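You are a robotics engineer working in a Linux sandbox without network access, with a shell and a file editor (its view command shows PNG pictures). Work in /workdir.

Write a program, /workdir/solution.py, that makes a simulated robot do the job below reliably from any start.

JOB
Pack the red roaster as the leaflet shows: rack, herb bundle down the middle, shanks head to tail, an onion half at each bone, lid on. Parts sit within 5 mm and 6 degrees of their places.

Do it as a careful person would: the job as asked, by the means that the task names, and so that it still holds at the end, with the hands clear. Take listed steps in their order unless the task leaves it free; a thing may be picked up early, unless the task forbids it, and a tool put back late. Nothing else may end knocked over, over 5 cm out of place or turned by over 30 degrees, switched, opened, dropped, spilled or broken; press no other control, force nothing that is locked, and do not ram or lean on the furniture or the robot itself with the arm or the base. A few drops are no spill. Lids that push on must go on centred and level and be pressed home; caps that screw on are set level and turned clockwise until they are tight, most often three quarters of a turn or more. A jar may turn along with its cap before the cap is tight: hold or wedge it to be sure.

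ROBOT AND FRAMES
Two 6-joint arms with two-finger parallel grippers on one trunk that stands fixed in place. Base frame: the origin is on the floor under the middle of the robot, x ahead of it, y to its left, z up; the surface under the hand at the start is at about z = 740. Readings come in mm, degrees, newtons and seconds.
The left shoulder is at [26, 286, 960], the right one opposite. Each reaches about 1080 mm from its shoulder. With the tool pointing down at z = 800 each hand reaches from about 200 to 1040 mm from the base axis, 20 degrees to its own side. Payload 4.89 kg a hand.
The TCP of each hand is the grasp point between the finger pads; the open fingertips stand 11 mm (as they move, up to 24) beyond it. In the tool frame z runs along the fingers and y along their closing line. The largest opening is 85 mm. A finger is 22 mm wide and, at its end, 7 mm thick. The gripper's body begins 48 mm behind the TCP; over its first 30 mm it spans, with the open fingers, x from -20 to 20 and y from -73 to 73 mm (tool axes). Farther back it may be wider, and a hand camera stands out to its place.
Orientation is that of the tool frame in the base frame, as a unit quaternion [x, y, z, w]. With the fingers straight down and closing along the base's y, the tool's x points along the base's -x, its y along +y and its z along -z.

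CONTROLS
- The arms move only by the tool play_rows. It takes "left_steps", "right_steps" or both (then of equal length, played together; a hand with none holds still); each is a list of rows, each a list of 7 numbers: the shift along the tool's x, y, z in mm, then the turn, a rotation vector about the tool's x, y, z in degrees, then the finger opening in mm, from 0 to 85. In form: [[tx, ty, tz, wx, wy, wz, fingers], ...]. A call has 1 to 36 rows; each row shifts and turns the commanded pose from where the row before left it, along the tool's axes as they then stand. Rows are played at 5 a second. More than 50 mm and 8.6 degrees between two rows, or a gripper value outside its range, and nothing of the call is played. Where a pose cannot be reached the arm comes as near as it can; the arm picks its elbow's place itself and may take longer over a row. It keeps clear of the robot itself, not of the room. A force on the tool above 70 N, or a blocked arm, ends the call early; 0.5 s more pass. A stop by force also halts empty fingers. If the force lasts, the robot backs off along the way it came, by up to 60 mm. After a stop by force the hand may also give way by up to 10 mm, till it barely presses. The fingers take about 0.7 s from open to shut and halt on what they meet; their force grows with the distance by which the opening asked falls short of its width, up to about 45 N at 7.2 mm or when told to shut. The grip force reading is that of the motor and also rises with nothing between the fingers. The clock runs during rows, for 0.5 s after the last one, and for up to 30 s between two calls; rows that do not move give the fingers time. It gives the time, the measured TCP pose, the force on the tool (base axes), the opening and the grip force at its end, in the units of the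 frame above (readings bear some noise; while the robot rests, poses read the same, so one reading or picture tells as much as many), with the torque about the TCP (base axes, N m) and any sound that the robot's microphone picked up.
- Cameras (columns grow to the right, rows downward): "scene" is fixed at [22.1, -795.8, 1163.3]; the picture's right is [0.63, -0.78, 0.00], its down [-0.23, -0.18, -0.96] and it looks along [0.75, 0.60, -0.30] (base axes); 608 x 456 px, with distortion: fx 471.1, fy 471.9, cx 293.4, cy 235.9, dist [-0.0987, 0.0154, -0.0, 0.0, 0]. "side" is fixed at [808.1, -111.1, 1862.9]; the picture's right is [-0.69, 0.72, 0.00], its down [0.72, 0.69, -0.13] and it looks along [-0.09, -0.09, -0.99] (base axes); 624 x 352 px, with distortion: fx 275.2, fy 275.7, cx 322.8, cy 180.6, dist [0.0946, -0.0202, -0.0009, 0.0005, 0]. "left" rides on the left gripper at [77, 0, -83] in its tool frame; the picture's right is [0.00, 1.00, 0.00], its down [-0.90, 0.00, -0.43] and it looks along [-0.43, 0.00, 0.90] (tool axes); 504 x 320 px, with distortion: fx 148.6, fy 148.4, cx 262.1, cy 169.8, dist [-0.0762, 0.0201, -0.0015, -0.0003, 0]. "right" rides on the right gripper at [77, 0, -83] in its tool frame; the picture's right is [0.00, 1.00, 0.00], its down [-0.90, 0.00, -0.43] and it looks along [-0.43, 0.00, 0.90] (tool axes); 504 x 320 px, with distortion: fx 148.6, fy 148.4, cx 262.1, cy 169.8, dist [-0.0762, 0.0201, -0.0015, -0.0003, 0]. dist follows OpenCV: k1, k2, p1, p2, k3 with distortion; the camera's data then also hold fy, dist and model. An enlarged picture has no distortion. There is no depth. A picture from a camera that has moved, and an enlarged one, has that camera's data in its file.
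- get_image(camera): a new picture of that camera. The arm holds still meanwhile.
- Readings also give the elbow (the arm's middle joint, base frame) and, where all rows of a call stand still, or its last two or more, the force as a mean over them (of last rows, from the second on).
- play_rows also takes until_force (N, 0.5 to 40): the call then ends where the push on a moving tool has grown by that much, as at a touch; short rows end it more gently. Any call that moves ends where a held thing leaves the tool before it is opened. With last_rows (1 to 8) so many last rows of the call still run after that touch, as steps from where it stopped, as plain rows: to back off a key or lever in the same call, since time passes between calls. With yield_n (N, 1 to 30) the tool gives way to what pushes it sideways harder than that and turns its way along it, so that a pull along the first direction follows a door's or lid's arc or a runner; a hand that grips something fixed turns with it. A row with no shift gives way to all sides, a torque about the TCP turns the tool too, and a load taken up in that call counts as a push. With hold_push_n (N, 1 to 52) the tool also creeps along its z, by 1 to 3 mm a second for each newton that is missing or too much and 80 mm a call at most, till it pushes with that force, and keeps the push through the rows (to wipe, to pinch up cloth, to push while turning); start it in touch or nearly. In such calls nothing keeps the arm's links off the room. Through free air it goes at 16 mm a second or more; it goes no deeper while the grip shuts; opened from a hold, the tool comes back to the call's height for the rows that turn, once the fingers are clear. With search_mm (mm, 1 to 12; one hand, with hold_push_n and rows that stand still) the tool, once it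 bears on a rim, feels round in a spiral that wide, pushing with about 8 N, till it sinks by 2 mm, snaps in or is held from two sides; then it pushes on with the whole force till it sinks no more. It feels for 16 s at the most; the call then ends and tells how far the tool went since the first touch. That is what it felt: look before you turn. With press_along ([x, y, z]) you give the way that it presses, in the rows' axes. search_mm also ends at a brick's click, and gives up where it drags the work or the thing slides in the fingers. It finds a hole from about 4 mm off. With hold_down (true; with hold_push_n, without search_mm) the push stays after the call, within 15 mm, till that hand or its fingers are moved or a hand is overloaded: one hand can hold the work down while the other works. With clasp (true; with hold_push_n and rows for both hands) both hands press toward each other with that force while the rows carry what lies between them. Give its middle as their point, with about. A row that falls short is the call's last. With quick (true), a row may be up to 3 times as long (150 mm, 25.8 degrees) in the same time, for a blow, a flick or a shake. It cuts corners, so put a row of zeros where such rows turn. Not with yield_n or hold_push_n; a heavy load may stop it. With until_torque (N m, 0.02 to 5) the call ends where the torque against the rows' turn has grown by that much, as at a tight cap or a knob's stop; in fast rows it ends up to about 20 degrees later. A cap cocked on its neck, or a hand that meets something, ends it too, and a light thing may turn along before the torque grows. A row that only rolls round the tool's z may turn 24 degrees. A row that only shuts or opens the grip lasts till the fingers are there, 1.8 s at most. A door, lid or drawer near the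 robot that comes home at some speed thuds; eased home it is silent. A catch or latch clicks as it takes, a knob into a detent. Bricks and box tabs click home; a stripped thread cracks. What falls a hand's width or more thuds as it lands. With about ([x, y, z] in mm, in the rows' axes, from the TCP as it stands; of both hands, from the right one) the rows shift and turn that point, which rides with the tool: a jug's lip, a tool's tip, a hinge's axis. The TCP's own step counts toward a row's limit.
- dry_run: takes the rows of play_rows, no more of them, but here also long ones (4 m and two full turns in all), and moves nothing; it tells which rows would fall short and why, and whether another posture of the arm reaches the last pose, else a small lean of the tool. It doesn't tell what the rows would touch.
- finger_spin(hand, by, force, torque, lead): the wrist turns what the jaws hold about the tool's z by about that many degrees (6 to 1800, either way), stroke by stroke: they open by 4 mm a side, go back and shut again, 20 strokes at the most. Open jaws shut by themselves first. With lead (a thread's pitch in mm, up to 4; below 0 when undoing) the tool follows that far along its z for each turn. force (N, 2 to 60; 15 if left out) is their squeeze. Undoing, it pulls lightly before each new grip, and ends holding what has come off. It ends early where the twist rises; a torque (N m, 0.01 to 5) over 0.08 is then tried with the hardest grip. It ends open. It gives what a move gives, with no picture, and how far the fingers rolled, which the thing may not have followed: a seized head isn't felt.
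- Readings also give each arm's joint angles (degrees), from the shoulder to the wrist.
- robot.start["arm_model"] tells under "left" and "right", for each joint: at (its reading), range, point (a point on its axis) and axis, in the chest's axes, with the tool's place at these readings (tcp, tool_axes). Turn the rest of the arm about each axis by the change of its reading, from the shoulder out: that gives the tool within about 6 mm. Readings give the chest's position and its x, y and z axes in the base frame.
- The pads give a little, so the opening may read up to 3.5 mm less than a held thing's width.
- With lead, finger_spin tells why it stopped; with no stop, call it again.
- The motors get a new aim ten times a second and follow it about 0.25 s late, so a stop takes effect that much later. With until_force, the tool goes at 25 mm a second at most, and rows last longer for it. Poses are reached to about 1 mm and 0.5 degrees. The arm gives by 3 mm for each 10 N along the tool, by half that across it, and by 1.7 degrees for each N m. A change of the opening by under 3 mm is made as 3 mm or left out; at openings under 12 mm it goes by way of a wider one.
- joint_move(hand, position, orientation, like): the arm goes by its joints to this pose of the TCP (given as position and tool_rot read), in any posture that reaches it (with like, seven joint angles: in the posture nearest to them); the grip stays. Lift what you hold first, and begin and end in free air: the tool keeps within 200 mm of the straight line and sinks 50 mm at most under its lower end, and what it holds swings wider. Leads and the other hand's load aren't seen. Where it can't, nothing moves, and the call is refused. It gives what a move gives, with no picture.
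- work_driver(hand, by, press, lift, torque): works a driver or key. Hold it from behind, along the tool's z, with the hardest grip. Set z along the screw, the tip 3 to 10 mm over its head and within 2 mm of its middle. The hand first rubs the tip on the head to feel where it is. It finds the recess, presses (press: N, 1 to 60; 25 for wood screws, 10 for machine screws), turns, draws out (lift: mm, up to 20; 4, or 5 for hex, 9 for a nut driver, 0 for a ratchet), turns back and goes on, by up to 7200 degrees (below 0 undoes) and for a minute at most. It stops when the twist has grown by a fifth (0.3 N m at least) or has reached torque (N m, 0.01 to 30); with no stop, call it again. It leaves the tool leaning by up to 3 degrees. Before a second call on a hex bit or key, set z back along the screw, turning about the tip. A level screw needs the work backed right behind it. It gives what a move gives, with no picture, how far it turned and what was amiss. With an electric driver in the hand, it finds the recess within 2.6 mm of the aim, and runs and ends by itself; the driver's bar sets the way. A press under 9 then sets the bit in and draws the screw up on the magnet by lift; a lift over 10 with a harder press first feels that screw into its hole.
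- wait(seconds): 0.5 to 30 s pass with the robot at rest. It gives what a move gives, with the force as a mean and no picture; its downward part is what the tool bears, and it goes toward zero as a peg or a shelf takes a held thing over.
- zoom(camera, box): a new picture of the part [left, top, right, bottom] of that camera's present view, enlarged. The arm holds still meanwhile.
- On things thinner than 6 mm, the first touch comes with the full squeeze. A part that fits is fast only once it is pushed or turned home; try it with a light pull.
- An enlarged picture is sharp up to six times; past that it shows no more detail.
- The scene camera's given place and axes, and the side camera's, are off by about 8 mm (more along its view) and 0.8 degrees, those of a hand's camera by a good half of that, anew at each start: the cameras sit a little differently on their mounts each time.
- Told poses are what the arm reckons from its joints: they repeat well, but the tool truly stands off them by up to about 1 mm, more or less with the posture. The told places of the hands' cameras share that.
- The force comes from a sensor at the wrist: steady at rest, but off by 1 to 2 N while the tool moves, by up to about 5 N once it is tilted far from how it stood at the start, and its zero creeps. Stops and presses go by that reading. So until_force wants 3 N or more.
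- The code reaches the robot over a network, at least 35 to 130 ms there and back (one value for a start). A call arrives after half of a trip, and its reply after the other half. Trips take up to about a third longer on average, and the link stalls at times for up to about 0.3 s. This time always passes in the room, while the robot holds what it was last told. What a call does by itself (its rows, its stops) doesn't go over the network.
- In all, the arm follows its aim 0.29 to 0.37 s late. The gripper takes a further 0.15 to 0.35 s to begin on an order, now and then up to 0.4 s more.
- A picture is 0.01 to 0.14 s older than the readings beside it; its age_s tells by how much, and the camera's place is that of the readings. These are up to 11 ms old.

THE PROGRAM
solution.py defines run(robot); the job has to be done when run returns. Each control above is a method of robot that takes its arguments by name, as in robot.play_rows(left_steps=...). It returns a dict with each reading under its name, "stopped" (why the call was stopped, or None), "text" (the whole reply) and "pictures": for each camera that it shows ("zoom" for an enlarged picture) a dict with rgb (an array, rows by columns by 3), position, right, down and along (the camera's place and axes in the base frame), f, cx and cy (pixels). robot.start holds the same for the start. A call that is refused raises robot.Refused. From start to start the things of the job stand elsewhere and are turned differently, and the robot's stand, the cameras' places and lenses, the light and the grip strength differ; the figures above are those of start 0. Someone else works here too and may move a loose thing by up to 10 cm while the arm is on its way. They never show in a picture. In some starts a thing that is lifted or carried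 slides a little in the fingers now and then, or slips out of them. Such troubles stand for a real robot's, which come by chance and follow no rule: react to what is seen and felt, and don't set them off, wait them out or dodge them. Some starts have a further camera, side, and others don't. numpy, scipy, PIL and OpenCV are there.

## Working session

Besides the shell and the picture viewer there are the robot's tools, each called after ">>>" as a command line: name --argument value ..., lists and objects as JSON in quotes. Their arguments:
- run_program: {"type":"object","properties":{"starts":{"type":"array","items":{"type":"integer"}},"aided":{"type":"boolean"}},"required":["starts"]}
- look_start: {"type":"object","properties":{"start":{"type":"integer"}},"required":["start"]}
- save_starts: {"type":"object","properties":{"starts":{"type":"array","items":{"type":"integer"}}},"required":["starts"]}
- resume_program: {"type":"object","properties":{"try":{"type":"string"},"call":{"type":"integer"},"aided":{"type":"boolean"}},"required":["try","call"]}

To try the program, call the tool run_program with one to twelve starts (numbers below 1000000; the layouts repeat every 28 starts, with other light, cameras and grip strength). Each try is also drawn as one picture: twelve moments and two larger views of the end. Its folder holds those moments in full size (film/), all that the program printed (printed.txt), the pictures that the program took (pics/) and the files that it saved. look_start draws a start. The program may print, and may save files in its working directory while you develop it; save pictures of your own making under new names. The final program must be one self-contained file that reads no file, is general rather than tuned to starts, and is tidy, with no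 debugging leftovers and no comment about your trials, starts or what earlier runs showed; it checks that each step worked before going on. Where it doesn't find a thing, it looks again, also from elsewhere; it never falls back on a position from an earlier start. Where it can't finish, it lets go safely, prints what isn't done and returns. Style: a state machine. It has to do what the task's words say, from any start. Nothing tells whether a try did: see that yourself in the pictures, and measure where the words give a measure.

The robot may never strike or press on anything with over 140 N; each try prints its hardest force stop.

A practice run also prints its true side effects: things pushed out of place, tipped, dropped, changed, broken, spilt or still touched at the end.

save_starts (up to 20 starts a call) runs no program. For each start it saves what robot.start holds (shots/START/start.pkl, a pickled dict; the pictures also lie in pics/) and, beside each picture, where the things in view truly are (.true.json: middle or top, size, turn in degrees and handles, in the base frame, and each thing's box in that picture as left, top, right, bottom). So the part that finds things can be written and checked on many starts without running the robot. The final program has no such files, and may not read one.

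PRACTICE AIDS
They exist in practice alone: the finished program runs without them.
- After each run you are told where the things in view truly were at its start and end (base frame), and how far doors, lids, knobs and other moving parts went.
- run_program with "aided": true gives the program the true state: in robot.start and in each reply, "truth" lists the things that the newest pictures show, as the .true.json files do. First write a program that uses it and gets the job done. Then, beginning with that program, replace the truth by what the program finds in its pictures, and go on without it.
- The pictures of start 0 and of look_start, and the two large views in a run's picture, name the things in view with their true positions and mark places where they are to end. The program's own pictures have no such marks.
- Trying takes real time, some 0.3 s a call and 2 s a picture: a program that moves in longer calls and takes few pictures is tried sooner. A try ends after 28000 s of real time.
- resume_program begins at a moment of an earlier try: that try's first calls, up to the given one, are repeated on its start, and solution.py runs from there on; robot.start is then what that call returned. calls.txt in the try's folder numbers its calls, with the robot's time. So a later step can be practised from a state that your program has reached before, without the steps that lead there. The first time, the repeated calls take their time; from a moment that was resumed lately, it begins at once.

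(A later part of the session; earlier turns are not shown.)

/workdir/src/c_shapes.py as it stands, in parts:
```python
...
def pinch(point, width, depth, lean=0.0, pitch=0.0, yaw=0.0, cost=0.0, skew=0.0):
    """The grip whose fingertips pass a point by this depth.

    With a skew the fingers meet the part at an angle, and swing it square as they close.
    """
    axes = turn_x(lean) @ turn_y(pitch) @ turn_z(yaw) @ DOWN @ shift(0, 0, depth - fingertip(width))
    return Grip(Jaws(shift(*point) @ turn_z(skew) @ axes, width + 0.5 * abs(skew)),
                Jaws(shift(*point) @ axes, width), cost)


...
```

View /workdir/pics/m.png

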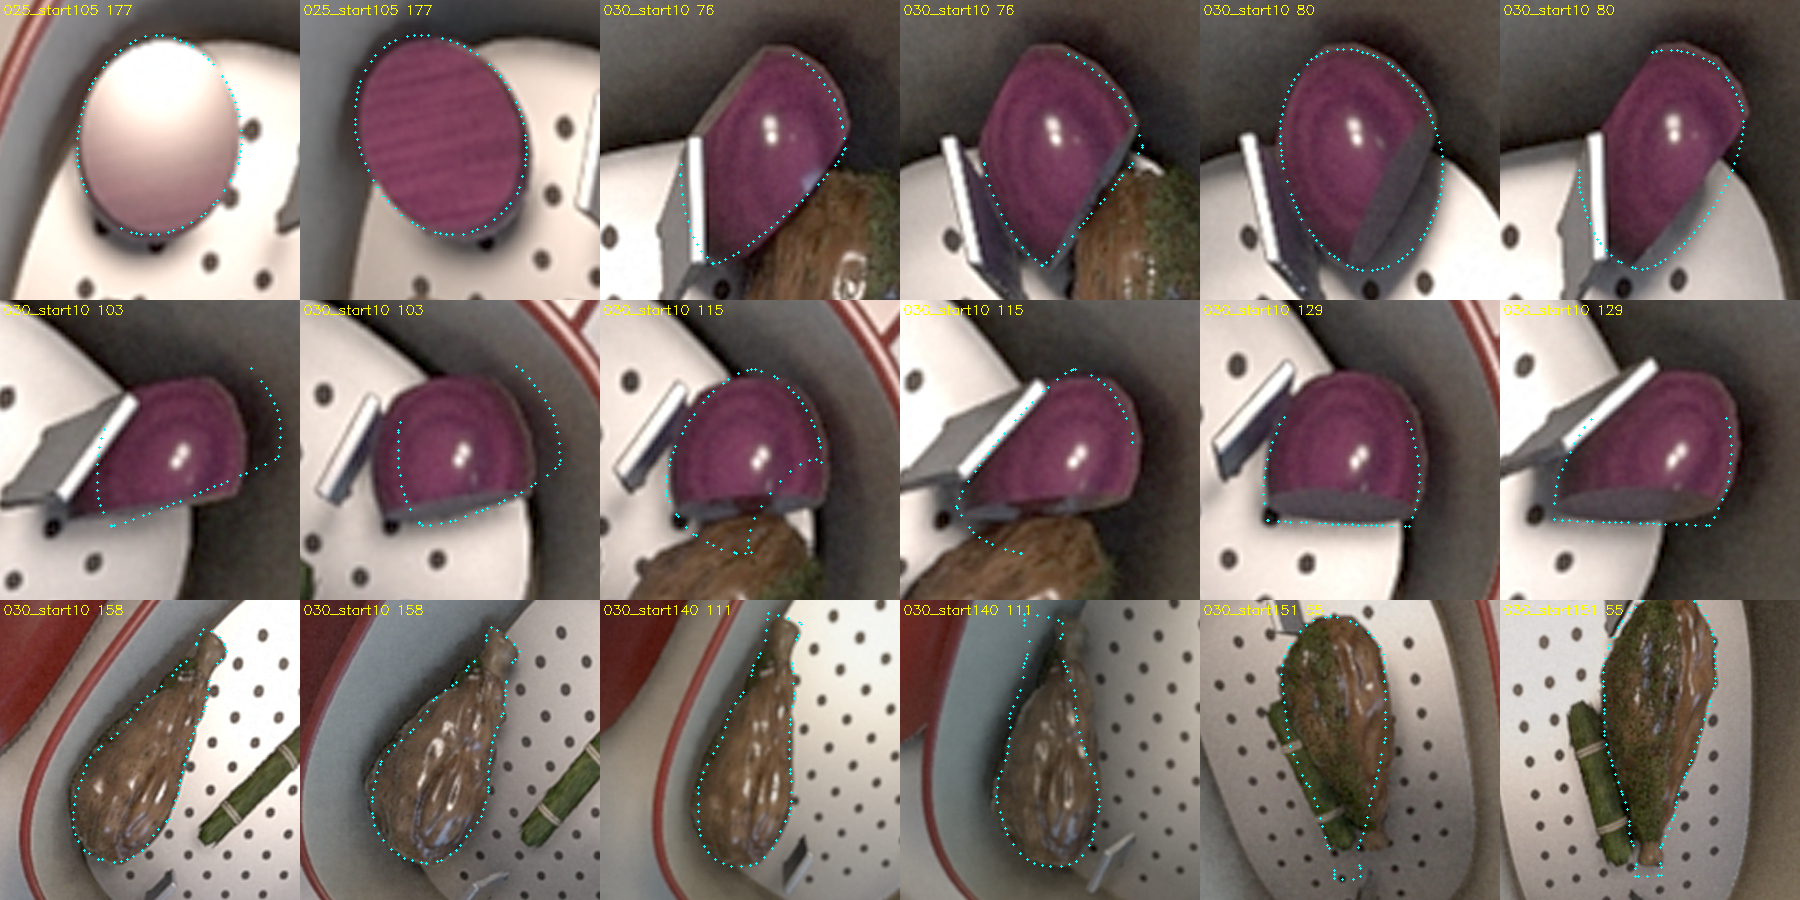

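```bash
cd /workdir; awk '/ call [0-9]+ pic/{c=$4} c>=360&&c<=445' runs/030_start88/log.txt | grep -E "plan hold|#.*stopped|in: onion" | cut -c1-150 | head -30; echo; python3 dev/sum.py runs/030_start{146,105} | sed 's/scan(\])//g; s/the fingers/f./g' | grep "<" | cut -c1-250; grep -n -B8 -A3 "70 N\|its limit" runs/030_start105/log.txt | cut -c1-200
```

```text
   plan hold (-16.3,0.0,4.4 y0.0 p-60.0 r0.0) w45.5 goal (912.9,72.1,772.2 y30.0 p20.0 r0.0) margins 2 8 room 0.2/12.0
    #362 r 24 rows ask 49.5 -> [889.3, -259.0, 825.4] F [3.2, 0.4, 4.0] w 50.0 f 0.0 stopped in row 23 (right hand): the force on the tool changed by 
   in: onion half (43.8,49.7,29.6 y63.3 p66.0 r-158.6) TRUE (44.0,52.0,33.0 y-157.0 p-0.0 r0.0) t120
   plan hold (-16.3,0.0,4.4 y0.0 p-60.0 r0.0) w45.5 goal (790.7,74.0,772.2 y30.0 p20.0 r0.0) margins 6 8 room -0.1/12.0
    #371 r 24 rows ask 57.5 -> [893.9, -260.5, 821.1] F [3.6, 1.0, 3.7] w 56.0 f 0.0 stopped in row 24 (right hand): the force on the tool changed by 
   in: onion half (44.8,50.7,29.9 y59.6 p61.3 r-163.4) TRUE (44.0,52.0,33.0 y-157.0 p-0.0 r0.0) t120
   plan hold (-16.3,0.0,4.4 y0.0 p-60.0 r0.0) w45.5 goal (912.9,72.1,775.3 y30.0 p35.0 r0.0) margins 6 8 room 0.2/12.0
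    #380 r 25 rows ask 57.5 -> [892.2, -263.3, 832.4] F [3.2, 1.0, 3.5] w 58.0 f 0.0 stopped in row 22 (right hand): the force on the tool changed by 
   in: onion half (43.6,49.7,28.4 y63.6 p68.0 r-158.4) TRUE (44.0,52.0,33.0 y-157.0 p-0.0 r0.0) t120
   plan hold (-14.9,0.0,6.6 y0.0 p-52.0 r0.0) w45.5 goal (912.9,72.1,772.2 y0.0 p20.0 r0.0) margins 2 8 room 1.7/12.0
    #389 r 26 rows ask 49.5 -> [887.9, -262.5, 832.5] F [3.2, 0.9, 3.8] w 50.0 f 0.0 stopped in row 23 (right hand): the force on the tool changed by 
   in: onion half (44.4,50.7,30.0 y59.4 p63.1 r-162.3) TRUE (44.0,52.0,33.0 y-157.0 p-0.0 r0.0) t120
   plan hold (-16.3,0.0,4.4 y0.0 p-60.0 r0.0) w45.5 goal (790.7,74.0,772.2 y60.0 p20.0 r0.0) margins 2 8 room 0.7/12.0
    #398 r 24 rows ask 49.5 -> [889.6, -261.3, 827.8] F [3.2, 1.4, 3.8] w 50.0 f 0.1 stopped in row 23 (right hand): the force on the tool changed by 
   in: onion half (45.2,50.7,30.3 y2.7 p54.9 r147.3) TRUE (44.0,52.0,33.0 y-157.0 p-0.0 r0.0) t120
   plan hold (-16.3,0.0,4.4 y0.0 p-60.0 r0.0) w45.5 goal (912.9,72.1,775.3 y30.0 p35.0 r0.0) margins 2 8 room 0.2/12.0
    #407 r 25 rows ask 49.5 -> [887.5, -260.2, 831.1] F [3.3, 1.4, 3.5] w 50.0 f 0.1 stopped in row 23 (right hand): the force on the tool changed by 
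   in: onion half (45.1,50.5,30.6 y3.0 p54.7 r147.1) TRUE (44.0,52.0,33.0 y-157.0 p-0.0 r0.0) t120
   plan hold (-16.3,0.0,4.4 y0.0 p-60.0 r0.0) w45.5 goal (913.4,150.1,772.2 y30.0 p20.0 r0.0) margins 2 8 room 0.4/10.3
    #416 r 25 rows ask 49.5 -> [887.9, -259.5, 831.0] F [3.7, 1.5, 4.0] w 50.0 f 0.1 stopped in row 23 (right hand): the force on the tool changed by 
   in: onion half (42.3,48.4,32.3 y-10.0 p63.1 r135.4) TRUE (44.0,52.0,33.0 y-157.0 p-0.0 r0.0) t120
   plan hold (10.9,0.0,3.5 y0.0 p52.0 r0.0) w45.5 goal (790.7,74.0,775.3 y120.0 p-35.0 r0.0) margins 2 8 room 0.6/12.0
    #425 r 25 rows ask 49.5 -> [893.3, -264.4, 858.3] F [3.2, 0.7, 3.4] w 50.0 f 0.0 stopped in row 15 (right hand): the force on the tool changed by 
   in: onion half (44.9,50.6,29.5 y3.6 p53.7 r146.0) TRUE (44.0,52.0,33.0 y-157.0 p-0.0 r0.0) t120
   plan hold (13.6,0.0,-7.4 y180.0 p80.0 r180.0) w45.5 goal (790.7,74.0,776.8 y-60.0 p-48.0 r0.0) margins 2 8 room -1.6/12.0
    #436 r 25 rows ask 49.5 -> [939.8, -245.0, 835.4] F [1.1, 1.9, 2.2] w 49.6 f 0.1 stopped in row 3 (right hand): the force on the tool changed by a
   in: onion half (47.1,46.3,29.7 y-4.6 p59.8 r141.1) TRUE (47.0,48.0,33.0 y-159.0 p-0.0 r0.0) t120
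   plan hold (13.4,0.0,-1.6 y0.0 p76.0 r0.0) w45.5 goal (790.7,74.0,775.3 y-60.0 p-35.0 r0.0) margins 2 8 room -1.8/12.0
    #447 r 25 rows ask 49.5 -> [916.8, -253.6, 820.0] F [2.6, 1.0, 2.9] w 49.6 f 0.1 stopped in row 5 (right hand): the force on the tool changed by a

c45 p21 rack m[ -0.8,0.4,0.0 y0.1 t0] x-79.0 room 12.0/3.2 R g0.97 f23.8 c0.91 <SLIP forced at [-0.1 -0.2 56. ]> <the rack has left the hand>   scan('rack ERR(-0.7,0.1,0.8 y0.2 t0)', 'shank ERR(-1.9,1.0,-0.2 y2.6 t13)']) =0
c117 p41 herb m[ -0.8,0.6,-0.0 y-0.4 t0] x-0.0 room 12.0/12.0 R g0.95 f10.6 <SLIP forced at [-10.1  27.1 129.3]> <SOUND ['heard: thud']> <the held thing left the tool> scan('herb bundle ERR(-0.2,-0.1,-0.1 y0.7 t180)']) =1
c222 p67 shank m[~ -1.1,1.0,1.1 y0.6 t62] x-24.0 room 12.0/12.0 R g0.98 f22.0 <SLIP after 1.4s moved [-0.3 -0.2 75.1] carry> <the held thing left the tool> scan('shank ERR(-0.7,-0.8,-0.2 y0.0 t81)']) =2
c245 p74 shank m[~ -0.5,0.4,0.9 y0.2 t81] x-30.9 room 10.5/12.0 R g0.92 f22.3 <SLIP after 1.6s moved [-0.1  0.1 88.9] carry> <the held thing left the tool> scan('shank ERR(-0.8,-0.4,-0.4 y0.1 t103)']) =2
c331 p96 shank m[ -0.4,2.2,0.0 y0.4 t0] x8.6 room 12.0/1.2 R g0.87 f22.0 c0.81 <SLIP forced at [  0.    0.  103.8]> <the held thing left the tool>  scan('shank ERR(-1.7,0.8,0.1 y0.6 t81)']) !shank~[-0.8,0.2,-2.0 y0.1 t81] =2
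c381 p111 herb <no grip on the shank> =2
c385 p113 herb <no grip on the shank> !shank~[-0.4,-0.4,-1.9 y-0.3 t35] =1
c394 p115 herb <no grip on the shank> !shank~[-0.1,-0.4,-0.7 y-0.6 t35] =1
c488 p137 shank m[ -1.2,0.9,0.0 y0.2 t0] x2.5 room 12.0/0.6 R g0.90 f21.7 <SLIP forced at [ -7.   19.  115.4]> <the held thing left the tool> scan('shank ERR(-0.3,0.8,-3.8 y-0.3 t49)']) !herbLOST[6.5,-24.5,0.2 y-22.9 t120] !shank~[-0.2,1.2,-2.6 y-0.4
c523 p150 shank x-27.4 room -1.9/12.0 R g0.76 <f. did not get to the shank>   !shank~[0.5,0.6,-2.9 y-1.5 t49] =2
c542 p157 shank x-27.4 room 0.8/12.0 R g0.58 <f. did not get to the shank>  scan('herb bundle ERR(0.5,0.9,0.8 y0.5 t120)']) !shank~[0.4,0.6,-4.3 y-0.9 t51] =2
c580 p168 herb <no grip on the shank> =2
c584 p170 herb <no grip on the shank> =2
c588 p172 herb <no grip on the shank> !shank~[-1.1,-0.2,-2.4 y-0.1 t35] =1
c597 p174 herb <no grip on the shank> !shank~[-0.3,-0.7,-1.1 y-0.2 t35] =1
c717 p203 onion m[ -0.6,0.2,0.0 y0.0 t0] x-2.1 room 12.0/1.0 R g0.80 f14.0 <SLIP forced at [-10.   57.8 124.5]> <SLIP after 4.2s moved [  27.4 -184.2  126.2] carry> <SOUND ['heard: thud, thud']> <the held thing left the tool> scan('onion half ERR(1.5
c797 p225 onion m[ 1.1,0.7,0.0 y0.0 t0] x-0.0 room 12.0/12.0 L g0.83 f14.5 <SLIP after 2.0s moved [ -0.1  -0.3 123.5] carry> <the held thing left the tool> scan('onion half ERR(1.1,-0.6,0.4 y0.0 t0)']) =5
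c817 p232 onion m[ 1.7,-0.3,0.0 y0.0 t0] x-1.6 room 12.0/12.0 L g1.00 f13.4 c0.85 <SLIP after 7.5s moved [-101.1 -210.    58.3] set_down> <the held thing left the tool> scan('onion half ERR(-0.6,0.0,0.1 y0.0 t0)']) =5
c866 p247 lid m[ -1.1,-0.2,-0.0 y0.3 t0] x-0.0 room 12.0/12.0 R g0.97 f24.0 h-0.0 =7 <The roaster is packed.>
c45 p21 rack m[ 0.3,0.6,0.0 y0.1 t0] x-79.0 room 12.0/3.2 R g0.95 f32.7 c0.89 <SLIP forced at [-0.  -0.  80.4]> <the held thing left the tool> scan('shank ERR(0.8,-0.0,0.9 y0.6 t103)']) scan('rack ERR(0.1,0.8,0.1 y-0.0 t0)']) =1
c118 p42 shank m[ -0.1,1.4,0.0 y-0.2 t0] x7.0 room 12.0/1.0 R g0.99 f18.6 <SLIP forced at [ -0.   -0.  115.7]> <the held thing left the tool> scan('shank ERR(0.9,0.9,0.2 y-0.2 t0)']) =2
c200 p62 shank m[ 0.4,2.2,0.0 y-0.2 t0] x4.0 room 12.0/1.5 R g0.94 f17.4 c0.76 <SLIP forced at [ 0.  -0.  84.9]> <the held thing left the tool> scan('shank ERR(-0.3,1.2,-2.9 y-0.7 t53)']) !shank~[-0.4,1.5,-1.2 y-0.5 t53] =2
c245 p75 herb <no grip on the shank> !shank~[0.4,2.2,-1.4 y-1.1 t53] =1
c360 p104 onion m[ 0.4,1.5,0.0 y0.0 t0] x-0.2 room 12.0/1.3 R g0.83 f19.8 <SLIP forced at [ -6.9  26.6 125.2]> <the held thing left the tool> scan('onion half ERR(3.3,1.1,1.9 y0.0 t180)']) !onion~[0.8,1.8,2.7 y0.0 t180] =4
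c421 p121 onion m[ -0.1,1.0,0.0 y0.0 t0] x-2.1 room 12.0/1.0 R g1.00 f20.0 c0.76 h8.2 <the onion half met something over its place> h3.9 =4
c491 p139 onion m[ -0.1,1.5,0.0 y0.0 t0] x-0.2 room 12.0/1.3 R g0.84 f19.4 c0.88 <SLIP forced at [-0.  -0.  83.5]> <the held thing left the tool> scan('onion half ERR(0.3,0.8,0.3 y0.0 t0)']) =5
c536 p153 lid m[ 0.1,0.8,0.0 y-0.3 t0] x-0.0 room 12.0/12.0 R g0.91 f33.0 <SLIP forced at [ -6.2 -29.   33.3]> <the held thing left the tool> scan('lid ERR(0.3,-2.1,15.7 y-1.0 t7)']) !lid~[0.4,-1.8,14.4 y-1.1 t7] =6
c575 p164 lid m[ -0.2,1.0,0.0 y-0.5 t0] x-0.0 room 12.0/12.0 R g0.89 f32.3 h0.1 =7 <The roaster is packed.>
263-MEASURE t=509 call 245 pic 75 shank right
264-MAKE_PLAN t=509 call 245 pic 75 shank right
265-MEASURE t=509 call 245 pic 75 herb bundle right
266-MAKE_PLAN t=509 call 245 pic 75 herb bundle right
267-NUDGE t=509 call 245 pic 75 herb bundle right
268-   draw (726.6,-110.6,793.9 y3.2 p-14.7 r-12.4) [13.8 33.3  0. ]
269-    #247 r 28 rows ask 0.0 -> [725.9, -111.0, 800.2] F [-0.4, 0.2, 0.1] w 0.0 f 26.4 
270-    #248 r 16 rows ask 0.0 -> [725.9, -110.8, 796.1] F [-1.1, 0.0, 0.9] w 0.0 f 27.5 stopped in row 9 (right hand): the force on the tool changed by as much as was asked; the 
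271:    #249 r 19 rows ask 0.0 -> [735.9, -91.9, 794.5] F [-0.6, -0.1, 0.0] w 0.0 f 26.8 stopped in row 15 (right hand): the force on the tool passed its limit at 70 N (the readin
272-Setback: no grip on the shank
273-RECOVER t=544 call 250 pic 75 herb bundle right
274-TAKE_STOCK t=544 call 250 pic 75 herb bundle right
```

```bash
cd /workdir && cat build.sh && wc -l src/*.py && cat src/a_base.py
```

```text
#!/bin/bash
cd /workdir; cat src/a_base.py src/b_vision.py src/c_shapes.py src/d_plan.py src/e_job.py > solution.py
[ "$1" = dev ] && cat dev/log.py >> solution.py
[ -n "$2" ] && cat dev/$2.py >> solution.py
python3 -m py_compile solution.py && wc -l solution.py
  388 src/a_base.py
  225 src/b_vision.py
  533 src/c_shapes.py
  152 src/d_plan.py
  547 src/e_job.py
 1845 total
"""Pack the red roaster as its leaflet shows: rack, herb bundle, shanks, onion halves, lid.

Both hand cameras are calibrated on the holes of the rack. Every part is found by fitting its
shape to pictures from these cameras, taken with a grasp that keeps the gripper off its
neighbours, watched in the hand, set down and measured again. Food that the right arm cannot
take straight to its place is first put on a free spot of the table and stood upright there.

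Lengths are in mm, angles in degrees, and a pose is a 4 x 4 matrix.
"""
import copy
import functools
import itertools
from collections import namedtuple

import cv2
import numpy as np
from scipy.ndimage import gaussian_filter1d, map_coordinates
from scipy.optimize import least_squares
from scipy.spatial import cKDTree
from scipy.spatial.transform import Rotation


# ---------------------------------------------------------------------------------------------
# Poses

def shift(x, y, z):
    pose = np.eye(4)
    pose[:3, 3] = x, y, z
    return pose


def twist(vector):
    """The pose of a shift (first three numbers) and a rotation vector (last three)."""
    pose = shift(*vector[:3])
    pose[:3, :3] = cv2.Rodrigues(np.radians(np.asarray(vector[3:6], float)))[0]
    return pose


def untwist(pose):
    return np.r_[pose[:3, 3], Rotation.from_matrix(pose[:3, :3]).as_rotvec(degrees=True)]


def turn_x(angle):
    return twist((0, 0, 0, angle, 0, 0))


def turn_y(angle):
    return twist((0, 0, 0, 0, angle, 0))


def turn_z(angle):
    return twist((0, 0, 0, 0, 0, angle))


def level(x, y, z, yaw=0.0):
    return shift(x, y, z) @ turn_z(yaw)


def placed(pose, position):
    """The orientation of pose, at another position."""
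    pose = pose.copy()
    pose[:3, 3] = position
    return pose


def inverse(pose):
    return np.linalg.inv(pose)


def apply(pose, points):
    return np.asarray(points, float) @ pose[:3, :3].T + pose[:3, 3]


def wrap(angle, period=360.0):
    return (angle + period / 2) % period - period / 2


def yaw_of(pose):
    return np.degrees(np.arctan2(pose[1, 0], pose[0, 0]))


def roll_of(pose):
    return np.degrees(np.arctan2(pose[2, 1], pose[2, 2]))


def pitch_of(pose):
    return -np.degrees(np.arcsin(np.clip(pose[2, 0], -1, 1)))


def tilt_of(pose):
    return np.degrees(np.arccos(np.clip(pose[2, 2], -1, 1)))


def unit(vectors):
    return vectors / np.maximum(np.linalg.norm(vectors, axis=-1, keepdims=True), 1e-9)


def gap(a, b):
    """How far apart two poses are in the plane of the table."""
    return float(np.linalg.norm(a[:2, 3] - b[:2, 3]))


def miss_of(a, b):
    """How far apart two poses are in space."""
    return float(np.linalg.norm(a[:3, 3] - b[:3, 3]))


def oval(half_x, half_y, power, count):
    """Points round a superellipse."""
    angle = np.linspace(0, 2 * np.pi, count, endpoint=False)
    x, y = half_x * np.cos(angle), half_y * np.sin(angle)
    size = (np.abs(x / half_x) ** power + np.abs(y / half_y) ** power) ** (1 / power)
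    return np.c_[x / size, y / size, np.zeros(count)]


# ---------------------------------------------------------------------------------------------
# The gripper, in the tool frame

DOWN = turn_y(180)


def fingertip(opening):
    """How far the fingertips stand beyond the TCP."""
    return np.sqrt(57.5 ** 2 - (opening / 2 - 5.5) ** 2) - 33.0


def fingertips(tool, opening):
    """The middles of both fingertips, for a tool pose."""
    return apply(tool, [(0, side * (opening / 2 + 4), fingertip(opening)) for side in (1, -1)])


def finger_blocks(opening):
    """The links of one finger as convex blocks: half their width in x, and corners in y, z."""
    inner, tip, closed = opening / 2, fingertip(opening), 85.0 - opening
    knuckle = (inner + 31, tip - 47)
    crank = (68 - 0.0013 * closed ** 2, -87.5 + 0.3 * closed)
    return [
        (11.0, [(inner, tip), (inner + 7.5, tip), (inner + 7.5, tip - 37.5), (inner, tip - 37.5)]),
        (7.5, [(inner + 7, tip - 6.5), (inner + 13.5, tip - 6.5), (inner + 13.5, tip - 38),
               (inner + 7, tip - 38)]),
        (14.0, [(inner + 4, tip - 39), knuckle, crank, (19, -83), (7, -80), (inner, tip - 46)]),
        (19.5, [(0.7 * inner + 9, tip - 60), (19, -83), (7, -80), (0.7 * inner - 3, tip - 60)]),
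        (15.0, [(0, -48), (17, -48), (42, -84), (0, -84)]),
    ]


# ---------------------------------------------------------------------------------------------
# Pictures

class View:
    """One enlarged picture from a hand camera."""

    def __init__(self, picture, arm):
        self.rgb = np.asarray(picture["rgb"])
        self.focal, self.centre = picture["f"], np.array([picture["cx"], picture["cy"]])
        self.told = camera_pose(picture)
        self.tool = self.told @ inverse(arm.camera)
        self.opening = arm.opening
        self.size = np.array(self.rgb.shape[1::-1])
        self.colour = cv2.GaussianBlur(self.rgb.astype(np.float32), (0, 0), 0.7)
        self.remount(arm.mount)

    def remount(self, mount):
        """Use this correction of the camera's told pose; mark what the fingers leave in sight."""
        self.pose = self.told @ mount
        self.eye = self.pose[:3, 3]
        self.free = np.ones(self.rgb.shape[:2], np.uint8)
        for half, corners in finger_blocks(self.opening):
            block = np.array([(x + dx, y + dy, z + dz) for y, z in corners for x in (-half, half)
                              for dx, dy, dz in 1.5 * np.r_[np.eye(3), -np.eye(3)]])
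            for side in (1, -1):
                fill_hull(self.free, self.project(apply(self.tool, block * [1, side, 1])), 0)

    def project(self, points, pose=None):
        pose = self.pose if pose is None else pose
        local = (points - pose[:3, 3]) @ pose[:3, :3]
        return self.focal * local[..., :2] / np.maximum(local[..., 2:], 5.0) + self.centre

    def rays(self, pixels):
        flat = (np.asarray(pixels, float) - self.centre) / self.focal
        return flat @ self.pose[:3, :2].T + self.pose[:3, 2]

    def on_plane(self, pixels, z):
        rays = self.rays(pixels)
        return self.eye + rays * (z - self.eye[2]) / np.minimum(rays[..., 2:], -1e-3)

    def mm_per_pixel(self, points):
        return (points - self.eye) @ self.pose[:3, 2] / self.focal

    def sees(self, pixels):
        return sample(self.free, pixels, order=0) > 0

    def cast(self):
        """The hues of the palest parts of the picture, which should be grey."""
        pale = self.colour.min(2)
        return np.array(hues(np.median(self.colour[pale >= np.percentile(pale, 70)], 0)))


def camera_pose(picture):
    pose = shift(*picture["position"])
    axes = np.array([picture["right"], picture["down"], picture["along"]], float).T
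    pose[:3, :3] = Rotation.from_matrix(axes).as_matrix()
    return pose


def sample(image, pixels, order=1):
    """The values of an image at these pixels, zero outside it."""
    if image.ndim == 3:
        return np.stack([sample(image[..., k], pixels) for k in range(image.shape[2])], -1)
    return map_coordinates(image, [pixels[..., 1], pixels[..., 0]], order=order)


def fill_hull(image, pixels, value):
    corners = np.round(np.clip(pixels, -2e4, 2e4) * 8).astype(np.int32)
    cv2.fillConvexPoly(image, cv2.convexHull(corners), value, shift=3)


# ---------------------------------------------------------------------------------------------
# The arms

TABLE = 740.0
TRAVEL = TABLE + 170.0      # height of the TCP at which a hand and its load pass over everything
MOST_KNOCKS = 2             # hard stops after which an arm stays where it is
PARKED = {"left": (340, 680, 1060), "right": (430, -480, 1060)}


class Retry(Exception):
    """The step did not go as planned: look afresh and do it again."""


class GiveUp(Exception):
    """The job cannot be finished."""


class Arm:
    """Moves one arm and takes its pictures."""

    def __init__(self, robot, name):
        self.robot, self.name = robot, name
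        self.side = 1 if name == "left" else -1
        self.reading = robot.start
        self.shoulder = np.add(robot.start["chest position"],
                               robot.start["arm_model"][name]["point"][0])
        picture = robot.start["pictures"][name]
        self.camera = inverse(self.pose) @ camera_pose(picture)
        self.lens = picture["f"], np.array([picture["cx"], picture["cy"]])
        self.frame = np.array(np.shape(picture["rgb"])[1::-1])
        self.mount = np.eye(4)
        self.asked = 85.0
        self.knocks = 0

    @property
    def pose(self):
        pose = shift(*self.reading[self.name + "_position"])
        pose[:3, :3] = Rotation.from_quat(self.reading[self.name + "_tool_rot"]).as_matrix()
        return pose

    @property
    def opening(self):
        return self.reading[self.name + "_width"]

    @property
    def squeeze(self):
        return self.reading[self.name + "_finger_force"]

    def bearing(self, point):
        """The direction from the shoulder to a point."""
        return np.degrees(np.arctan2(*(point - self.shoulder)[1::-1]))

    def wrist(self, pose):
        """The middles of the three wrist joints at a tool pose, from the tool to the forearm."""
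        axis = pose[:3, 2]
        last = pose[:3, 3] - 242.0 * axis
        x, y, _ = last - self.shoulder
        heading = np.arctan2(y, x) + self.side * np.arcsin(134.0 / max(np.hypot(x, y), 135.0))
        cos, sin = np.cos(heading), np.sin(heading)
        middle = last - 100.0 * unit(np.array([-axis[2] * cos, -axis[2] * sin, axis[:2] @ (cos, sin)]))
        return np.array([last, middle, middle + self.side * 134.0 * np.array([-sin, cos, 0.0])])

    def reach(self, pose):
        """What is left of the arm's reach (mm) and the last joint's angle, at a tool pose."""
        last, middle, first = self.wrist(pose)
        x, y, _ = (last - middle) @ pose[:3, :3]
        return 816.0 - np.linalg.norm(first - self.shoulder), -np.degrees(np.arctan2(y, -x))

    def reaches(self, pose, margin=6.0):
        """Whether the arm gets to a tool pose without folding the gripper against its own wrist."""
        spare, spin = self.reach(pose)
        _, middle, first = self.wrist(pose)
        return spare > margin and abs(spin) < 168.0 and -0.9 < unit(first - middle) @ pose[:3, 2] < 0.74

    def path(self, start, goal, step, turn):
        """Poses along a straight way on which the last joint keeps within its range."""
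        def split(pose):
            lean = np.cross([0, 0, -1.0], pose[:3, 2])
            lean = unit(lean) * np.degrees(np.arccos(np.clip(-pose[2, 2], -1, 1)))
            yaw = yaw_of(twist(np.r_[0, 0, 0, -lean]) @ pose @ DOWN)
            usual = self.bearing(pose[:3, 3]) + self.reach(pose)[1]
            return np.r_[pose[:3, 3], lean, usual + wrap(yaw - usual)]

        first, last = split(start), split(goal)
        change = last - first
        angle = np.hypot(np.linalg.norm(change[3:6]), change[6]) + 0.2 * np.linalg.norm(change[3:6])
        count = int(max(1, np.ceil(np.linalg.norm(change[:3]) / step), np.ceil(angle / turn)))
        return [twist(q[:6]) @ turn_z(q[6]) @ DOWN for q in np.linspace(first, last, count + 1)[1:]]

    def play(self, poses, **options):
        """Play rows through these poses. Returns why the arm stopped early, or None."""
        if self.knocks > MOST_KNOCKS:
            raise GiveUp(f"the {self.name} arm keeps meeting something")
        poses = [self.pose] + list(poses)
        rows = [[*map(float, untwist(inverse(a) @ b)), float(self.asked)]
                for a, b in zip(poses, poses[1:])]
        for first in range(0, len(rows), 36):
            steps = {self.name + "_steps": rows[first:first + 36]}
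            self.reading = self.robot.play_rows(**steps, **options)
            reason = self.reading["stopped"]
            if reason:
                self.knocks += "its limit" in reason or "blocked" in reason
                return reason
        return None

    def move(self, *goals, step=45.0, turn=7.5, **options):
        poses = [self.pose]
        for goal in goals:
            poses += self.path(poses[-1], goal, step, turn)
        return self.play(poses[1:], **options)

    def go(self, *goals, **options):
        """A move that nothing should stop."""
        reason = self.move(*goals, **options)
        if reason or miss_of(self.pose, goals[-1]) > 10:
            raise Retry(reason or f"the {self.name} arm falls short of its goal")

    def park(self):
        self.go(shift(*PARKED[self.name]) @ DOWN)

    def fingers(self, opening):
        self.asked = float(np.clip(opening, 0.0, 85.0))
        rows = [[0.0] * 6 + [self.asked]] * 3
        self.reading = self.robot.play_rows(**{self.name + "_steps": rows})

    def within_reach(self, pose):
        """The pose, drawn toward the shoulder as far as the arm needs."""
        for _ in range(40):
            spare = self.reach(pose)[0]
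            if spare > 6.0:
                break
            pose = shift(*unit(self.shoulder - pose[:3, 3])[:2] * (8.0 - spare), 0) @ pose
        return pose

    def picture(self, points):
        """An enlarged picture that holds these points."""
        local = apply(inverse(self.pose @ self.camera @ self.mount), points)
        pixels = self.lens[0] * local[:, :2] / np.maximum(local[:, 2:], 5.0) + self.lens[1]
        low, high = np.clip([pixels.min(0), pixels.max(0)], 0, self.frame)
        half = self.frame / 2 * np.clip(((high - low) / self.frame).max(), 1 / 6, 1.0)
        middle = np.clip((low + high) / 2, half, self.frame - half)
        box = [int(round(edge)) for edge in (*(middle - half), *(middle + half))]
        return View(self.robot.zoom(camera=self.name, box=box)["pictures"]["zoom"], self)

    def viewpoint(self, point, distance, slant=8.0, aside=0.0, swing=0.0):
        """A tool pose from which the camera sees a point clear of the fingers.

        The camera stands back from the point by the angle slant, and more where the reach needs
        it. aside moves it sideways by an angle, and swing turns the whole round the point.
        """
        point = np.asarray(point, float)
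        bearing = self.bearing(point) + self.side * 9.0
        for extra in range(0, 400, 4):
            back = min(slant + extra, 52.0)
            ease = max(0.0, 1 - max(0, extra - 20) / 60)
            frame = level(*point, bearing + swing * ease)
            away = distance + max(0, slant + extra - 52.0) * 4
            eye = apply(frame @ turn_y(-back) @ turn_x(-aside), [0, 0, away])
            pose = frame @ turn_y(min(0.0, 13.0 - back)) @ DOWN
            pose = placed(pose, eye - pose[:3, :3] @ self.camera[:3, 3])
            pose[2, 3] = max(pose[2, 3], TRAVEL - 25.0)
            if self.reaches(pose, 12.0):
                break
        return self.within_reach(pose)


def ball(point, radius, rise=None):
    """Points round a place, to frame a picture with."""
    rise = radius if rise is None else rise
    ring = oval(radius, radius, 2, 12) + np.asarray(point, float)
    return np.r_[ring, [np.add(point, [0, 0, rise]), np.add(point, [0, 0, -rise])]]
```

```bash
cd /workdir && cat src/d_plan.py
```

```text
# ---------------------------------------------------------------------------------------------
# Planning how to take a part from where it lies to where it should lie

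ROOMY = 12.0                # more clearance than this gains nothing
APPROACH = 60.0             # the hand comes and goes along its fingers, over this length
LIFT = 70.0                 # a part has to be within reach up to this far over where it rests
NUDGE = 36.0                # how far the fingers draw a thing that they cannot grip
WRIST = 70.0                # room needed round the middle of a wrist joint

Stance = namedtuple("Stance", "cost pose floor")    # pose: of the part
Plan = namedtuple("Plan", "grip start goal pick_margin put_margin")


class Thing:
    """A part that has been seen."""

    def __init__(self, shape, pose):
        self.shape, self.pose = shape, pose
        self.is_level = self.is_staged = False
        self.bumps = []             # where fingertips were stopped on their way to it
        self.corrections = self.nudges = 0


def raised(pose, height):
    return shift(0, 0, height) @ pose


def backed(pose):
    return pose @ shift(0, 0, -APPROACH)


@functools.lru_cache(maxsize=None)
def gripper_points(opening):
    """Points all over the fingers, and on the connector, camera and wrist behind them."""
    points = [(x, side * y, z)
              for half, corners in finger_blocks(opening)
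              for a, b in zip(corners, corners[1:] + corners[:1])
              for y, z in np.linspace(a, b, int(np.hypot(*np.subtract(a, b)) / 5) + 1, False)
              for x in np.linspace(-half, half, 5) for side in (1, -1)]
    points += itertools.product((-54, -42, -31), (-20, 0, 20), (-73, -92, -111))
    points += [(x, y, z) for x, z in ((85, -73), (97, -95), (64, -83)) for y in (-13, 0, 13)]
    return np.concatenate([points] + [oval(40, 40, 2, 16) + [0, 0, z] for z in (-93, -135, -175)])


def clearance(points, things):
    """The least distance from these points to these things, up to ROOMY. Firm things give less."""
    points, room = points[points[:, 2] < TABLE + 105], ROOMY
    for thing in things:
        near = points[np.hypot(*(points - thing.pose[:3, 3]).T[:2]) < thing.shape.size + ROOMY]
        if len(near):
            least = thing.shape.distance(apply(inverse(thing.pose), near)).min()
            room = min(room, least, 2 * least if thing.shape.firm else least)
    return room


def hand_room(tool, opening, floor, others):
    """The clearance of the gripper at a pose and as it rises from there, and its lowest point."""
    points = apply(tool, gripper_points(round(opening)))
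    lowest = points[:, 2].min()
    if lowest < floor + 1.5:
        return -np.inf, lowest
    tips = points[points[:, 2] < lowest + 10]
    return clearance(np.r_[points, tips + [0, 0, 12], tips + [0, 0, 24]], others), lowest


def wrist_is_clear(arm, tool, things):
    joints = arm.wrist(tool)
    lowest = joints[:, 2].min() - WRIST
    return lowest > TABLE + 105 or lowest > TABLE and all(
        thing.shape.distance(apply(inverse(thing.pose), joints)).min() > WRIST for thing in things)


def stance(shape, pose, cost=0.0):
    """A part that is not level may lean on something, with the table under the rest of it."""
    floor = apply(pose, shape.points)[:, 2].min() if tilt_of(pose) < 1 else TABLE
    return Stance(cost, pose, max(floor, TABLE))


def best_stance(arm, jaws, stances, others, least_room, budget, kerb=TABLE, bumps=()):
    """The cheapest of these stances for the jaws, with its full cost; None if all are over budget.

    Under the height kerb, and near the bumps, the fingers might meet something that is not known.
    """
    best = None
    for cost, pose, floor in stances:
        tool = pose @ jaws.tool
        cost += (tilt_of(tool @ DOWN) / 30) ** 2 + 0.004 * abs(arm.reach(tool)[1])
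        for bump, tip in itertools.product(bumps, fingertips(tool, jaws.width)):
            cost += 1.5 / (1 + (np.hypot(*(bump - tip)[:2]) / 10) ** 2)
        if cost < budget and all(map(arm.reaches, (tool, raised(tool, LIFT), backed(tool)))):
            room, lowest = hand_room(tool, jaws.width + 4, floor, others)
            if room >= least_room and wrist_is_clear(arm, tool, others):
                cost += 12 / (room + 3) + 0.15 * max(0.0, max(floor + 4, kerb) - lowest)
                if cost < budget:
                    best, budget = Stance(cost, pose, floor), cost
    return best


def finger_margin(jaws, held, others, widest=8):
    """How far to open each finger from the part: as near to it as to anything else."""
    def least_gap(margin):
        opening = jaws.width + 2 * margin
        return min(margin, hand_room(held.pose @ jaws.tool, opening, held.floor, others)[0])

    return max((margin for margin in (2, 3, 4, 6, 8) if margin <= widest), key=least_gap)


def plan_transfer(arm, thing, goals, others, mishaps):
    """The best grip by which an arm can take a thing to one of these stances, or None.

    After mishaps a sure hold counts for more and room for less, and the choice is varied.
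    """
    shape, chance = thing.shape, np.random.default_rng(mishaps)
    least_room = max(-2.0, 0.5 - 0.5 * mishaps - 1.5 * thing.is_staged)
    starts = [stance(shape, thing.pose @ turn) for turn in shape.turns()]
    grips = [grip._replace(cost=grip.cost * (1 + 0.3 * mishaps) + chance.uniform(0, 0.4 * mishaps))
             for grip in shape.grips(thing.pose)]
    best, budget = None, np.inf
    for grip in sorted(grips, key=lambda grip: grip.cost):
        if grip.cost >= budget:
            break
        put = best_stance(arm, grip.hold, goals, others, least_room, budget - grip.cost)
        pick = put and best_stance(arm, grip.entry, starts, others, least_room,
                                   budget - grip.cost - put.cost, TABLE + BOARD + 2, thing.bumps)
        if pick:
            best, budget = (grip, pick, put), grip.cost + put.cost + pick.cost
    if best is None:
        return None
    grip, pick, put = best
    widest = (8, 3, 2)[len(thing.bumps) // 2 % 3]
    return Plan(grip, pick.pose, put.pose, finger_margin(grip.entry, pick, others, widest),
                finger_margin(grip.hold, put, others))


def plan_nudge(arm, thing, others, target, mishaps):
    """Where to press the shut fingers on a piece of food, and the way to draw it; or None."""
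    chance = np.random.default_rng(mishaps)
    points = apply(thing.pose, thing.shape.points[::7])
    way = max(oval(NUDGE, NUDGE, 2, 16), key=lambda way: clearance(points + way, others)
              - 0.05 * gap(shift(*way) @ thing.pose, target) + chance.uniform(0, 0.3 * mishaps))
    tops = [Stance(0.02 * gap(shift(*top), thing.pose) + chance.uniform(0, 0.2 * mishaps),
                   level(*top, yaw), TABLE)
            for top in thing.shape.ridge(thing.pose) for yaw in range(0, 360, 30)]
    presses = []
    for lean, pitch in itertools.product((0, -12, 12), (0, -15, 15, -30, 30)):
        jaws = pinch((0, 0, 0), 0.0, 0.0, lean, pitch).hold
        press = best_stance(arm, jaws, tops, others, 0.5, np.inf)
        if press:
            presses.append((press.cost, press.pose @ jaws.tool))
    return (min(presses, key=lambda press: press[0])[1], way) if presses else None
```

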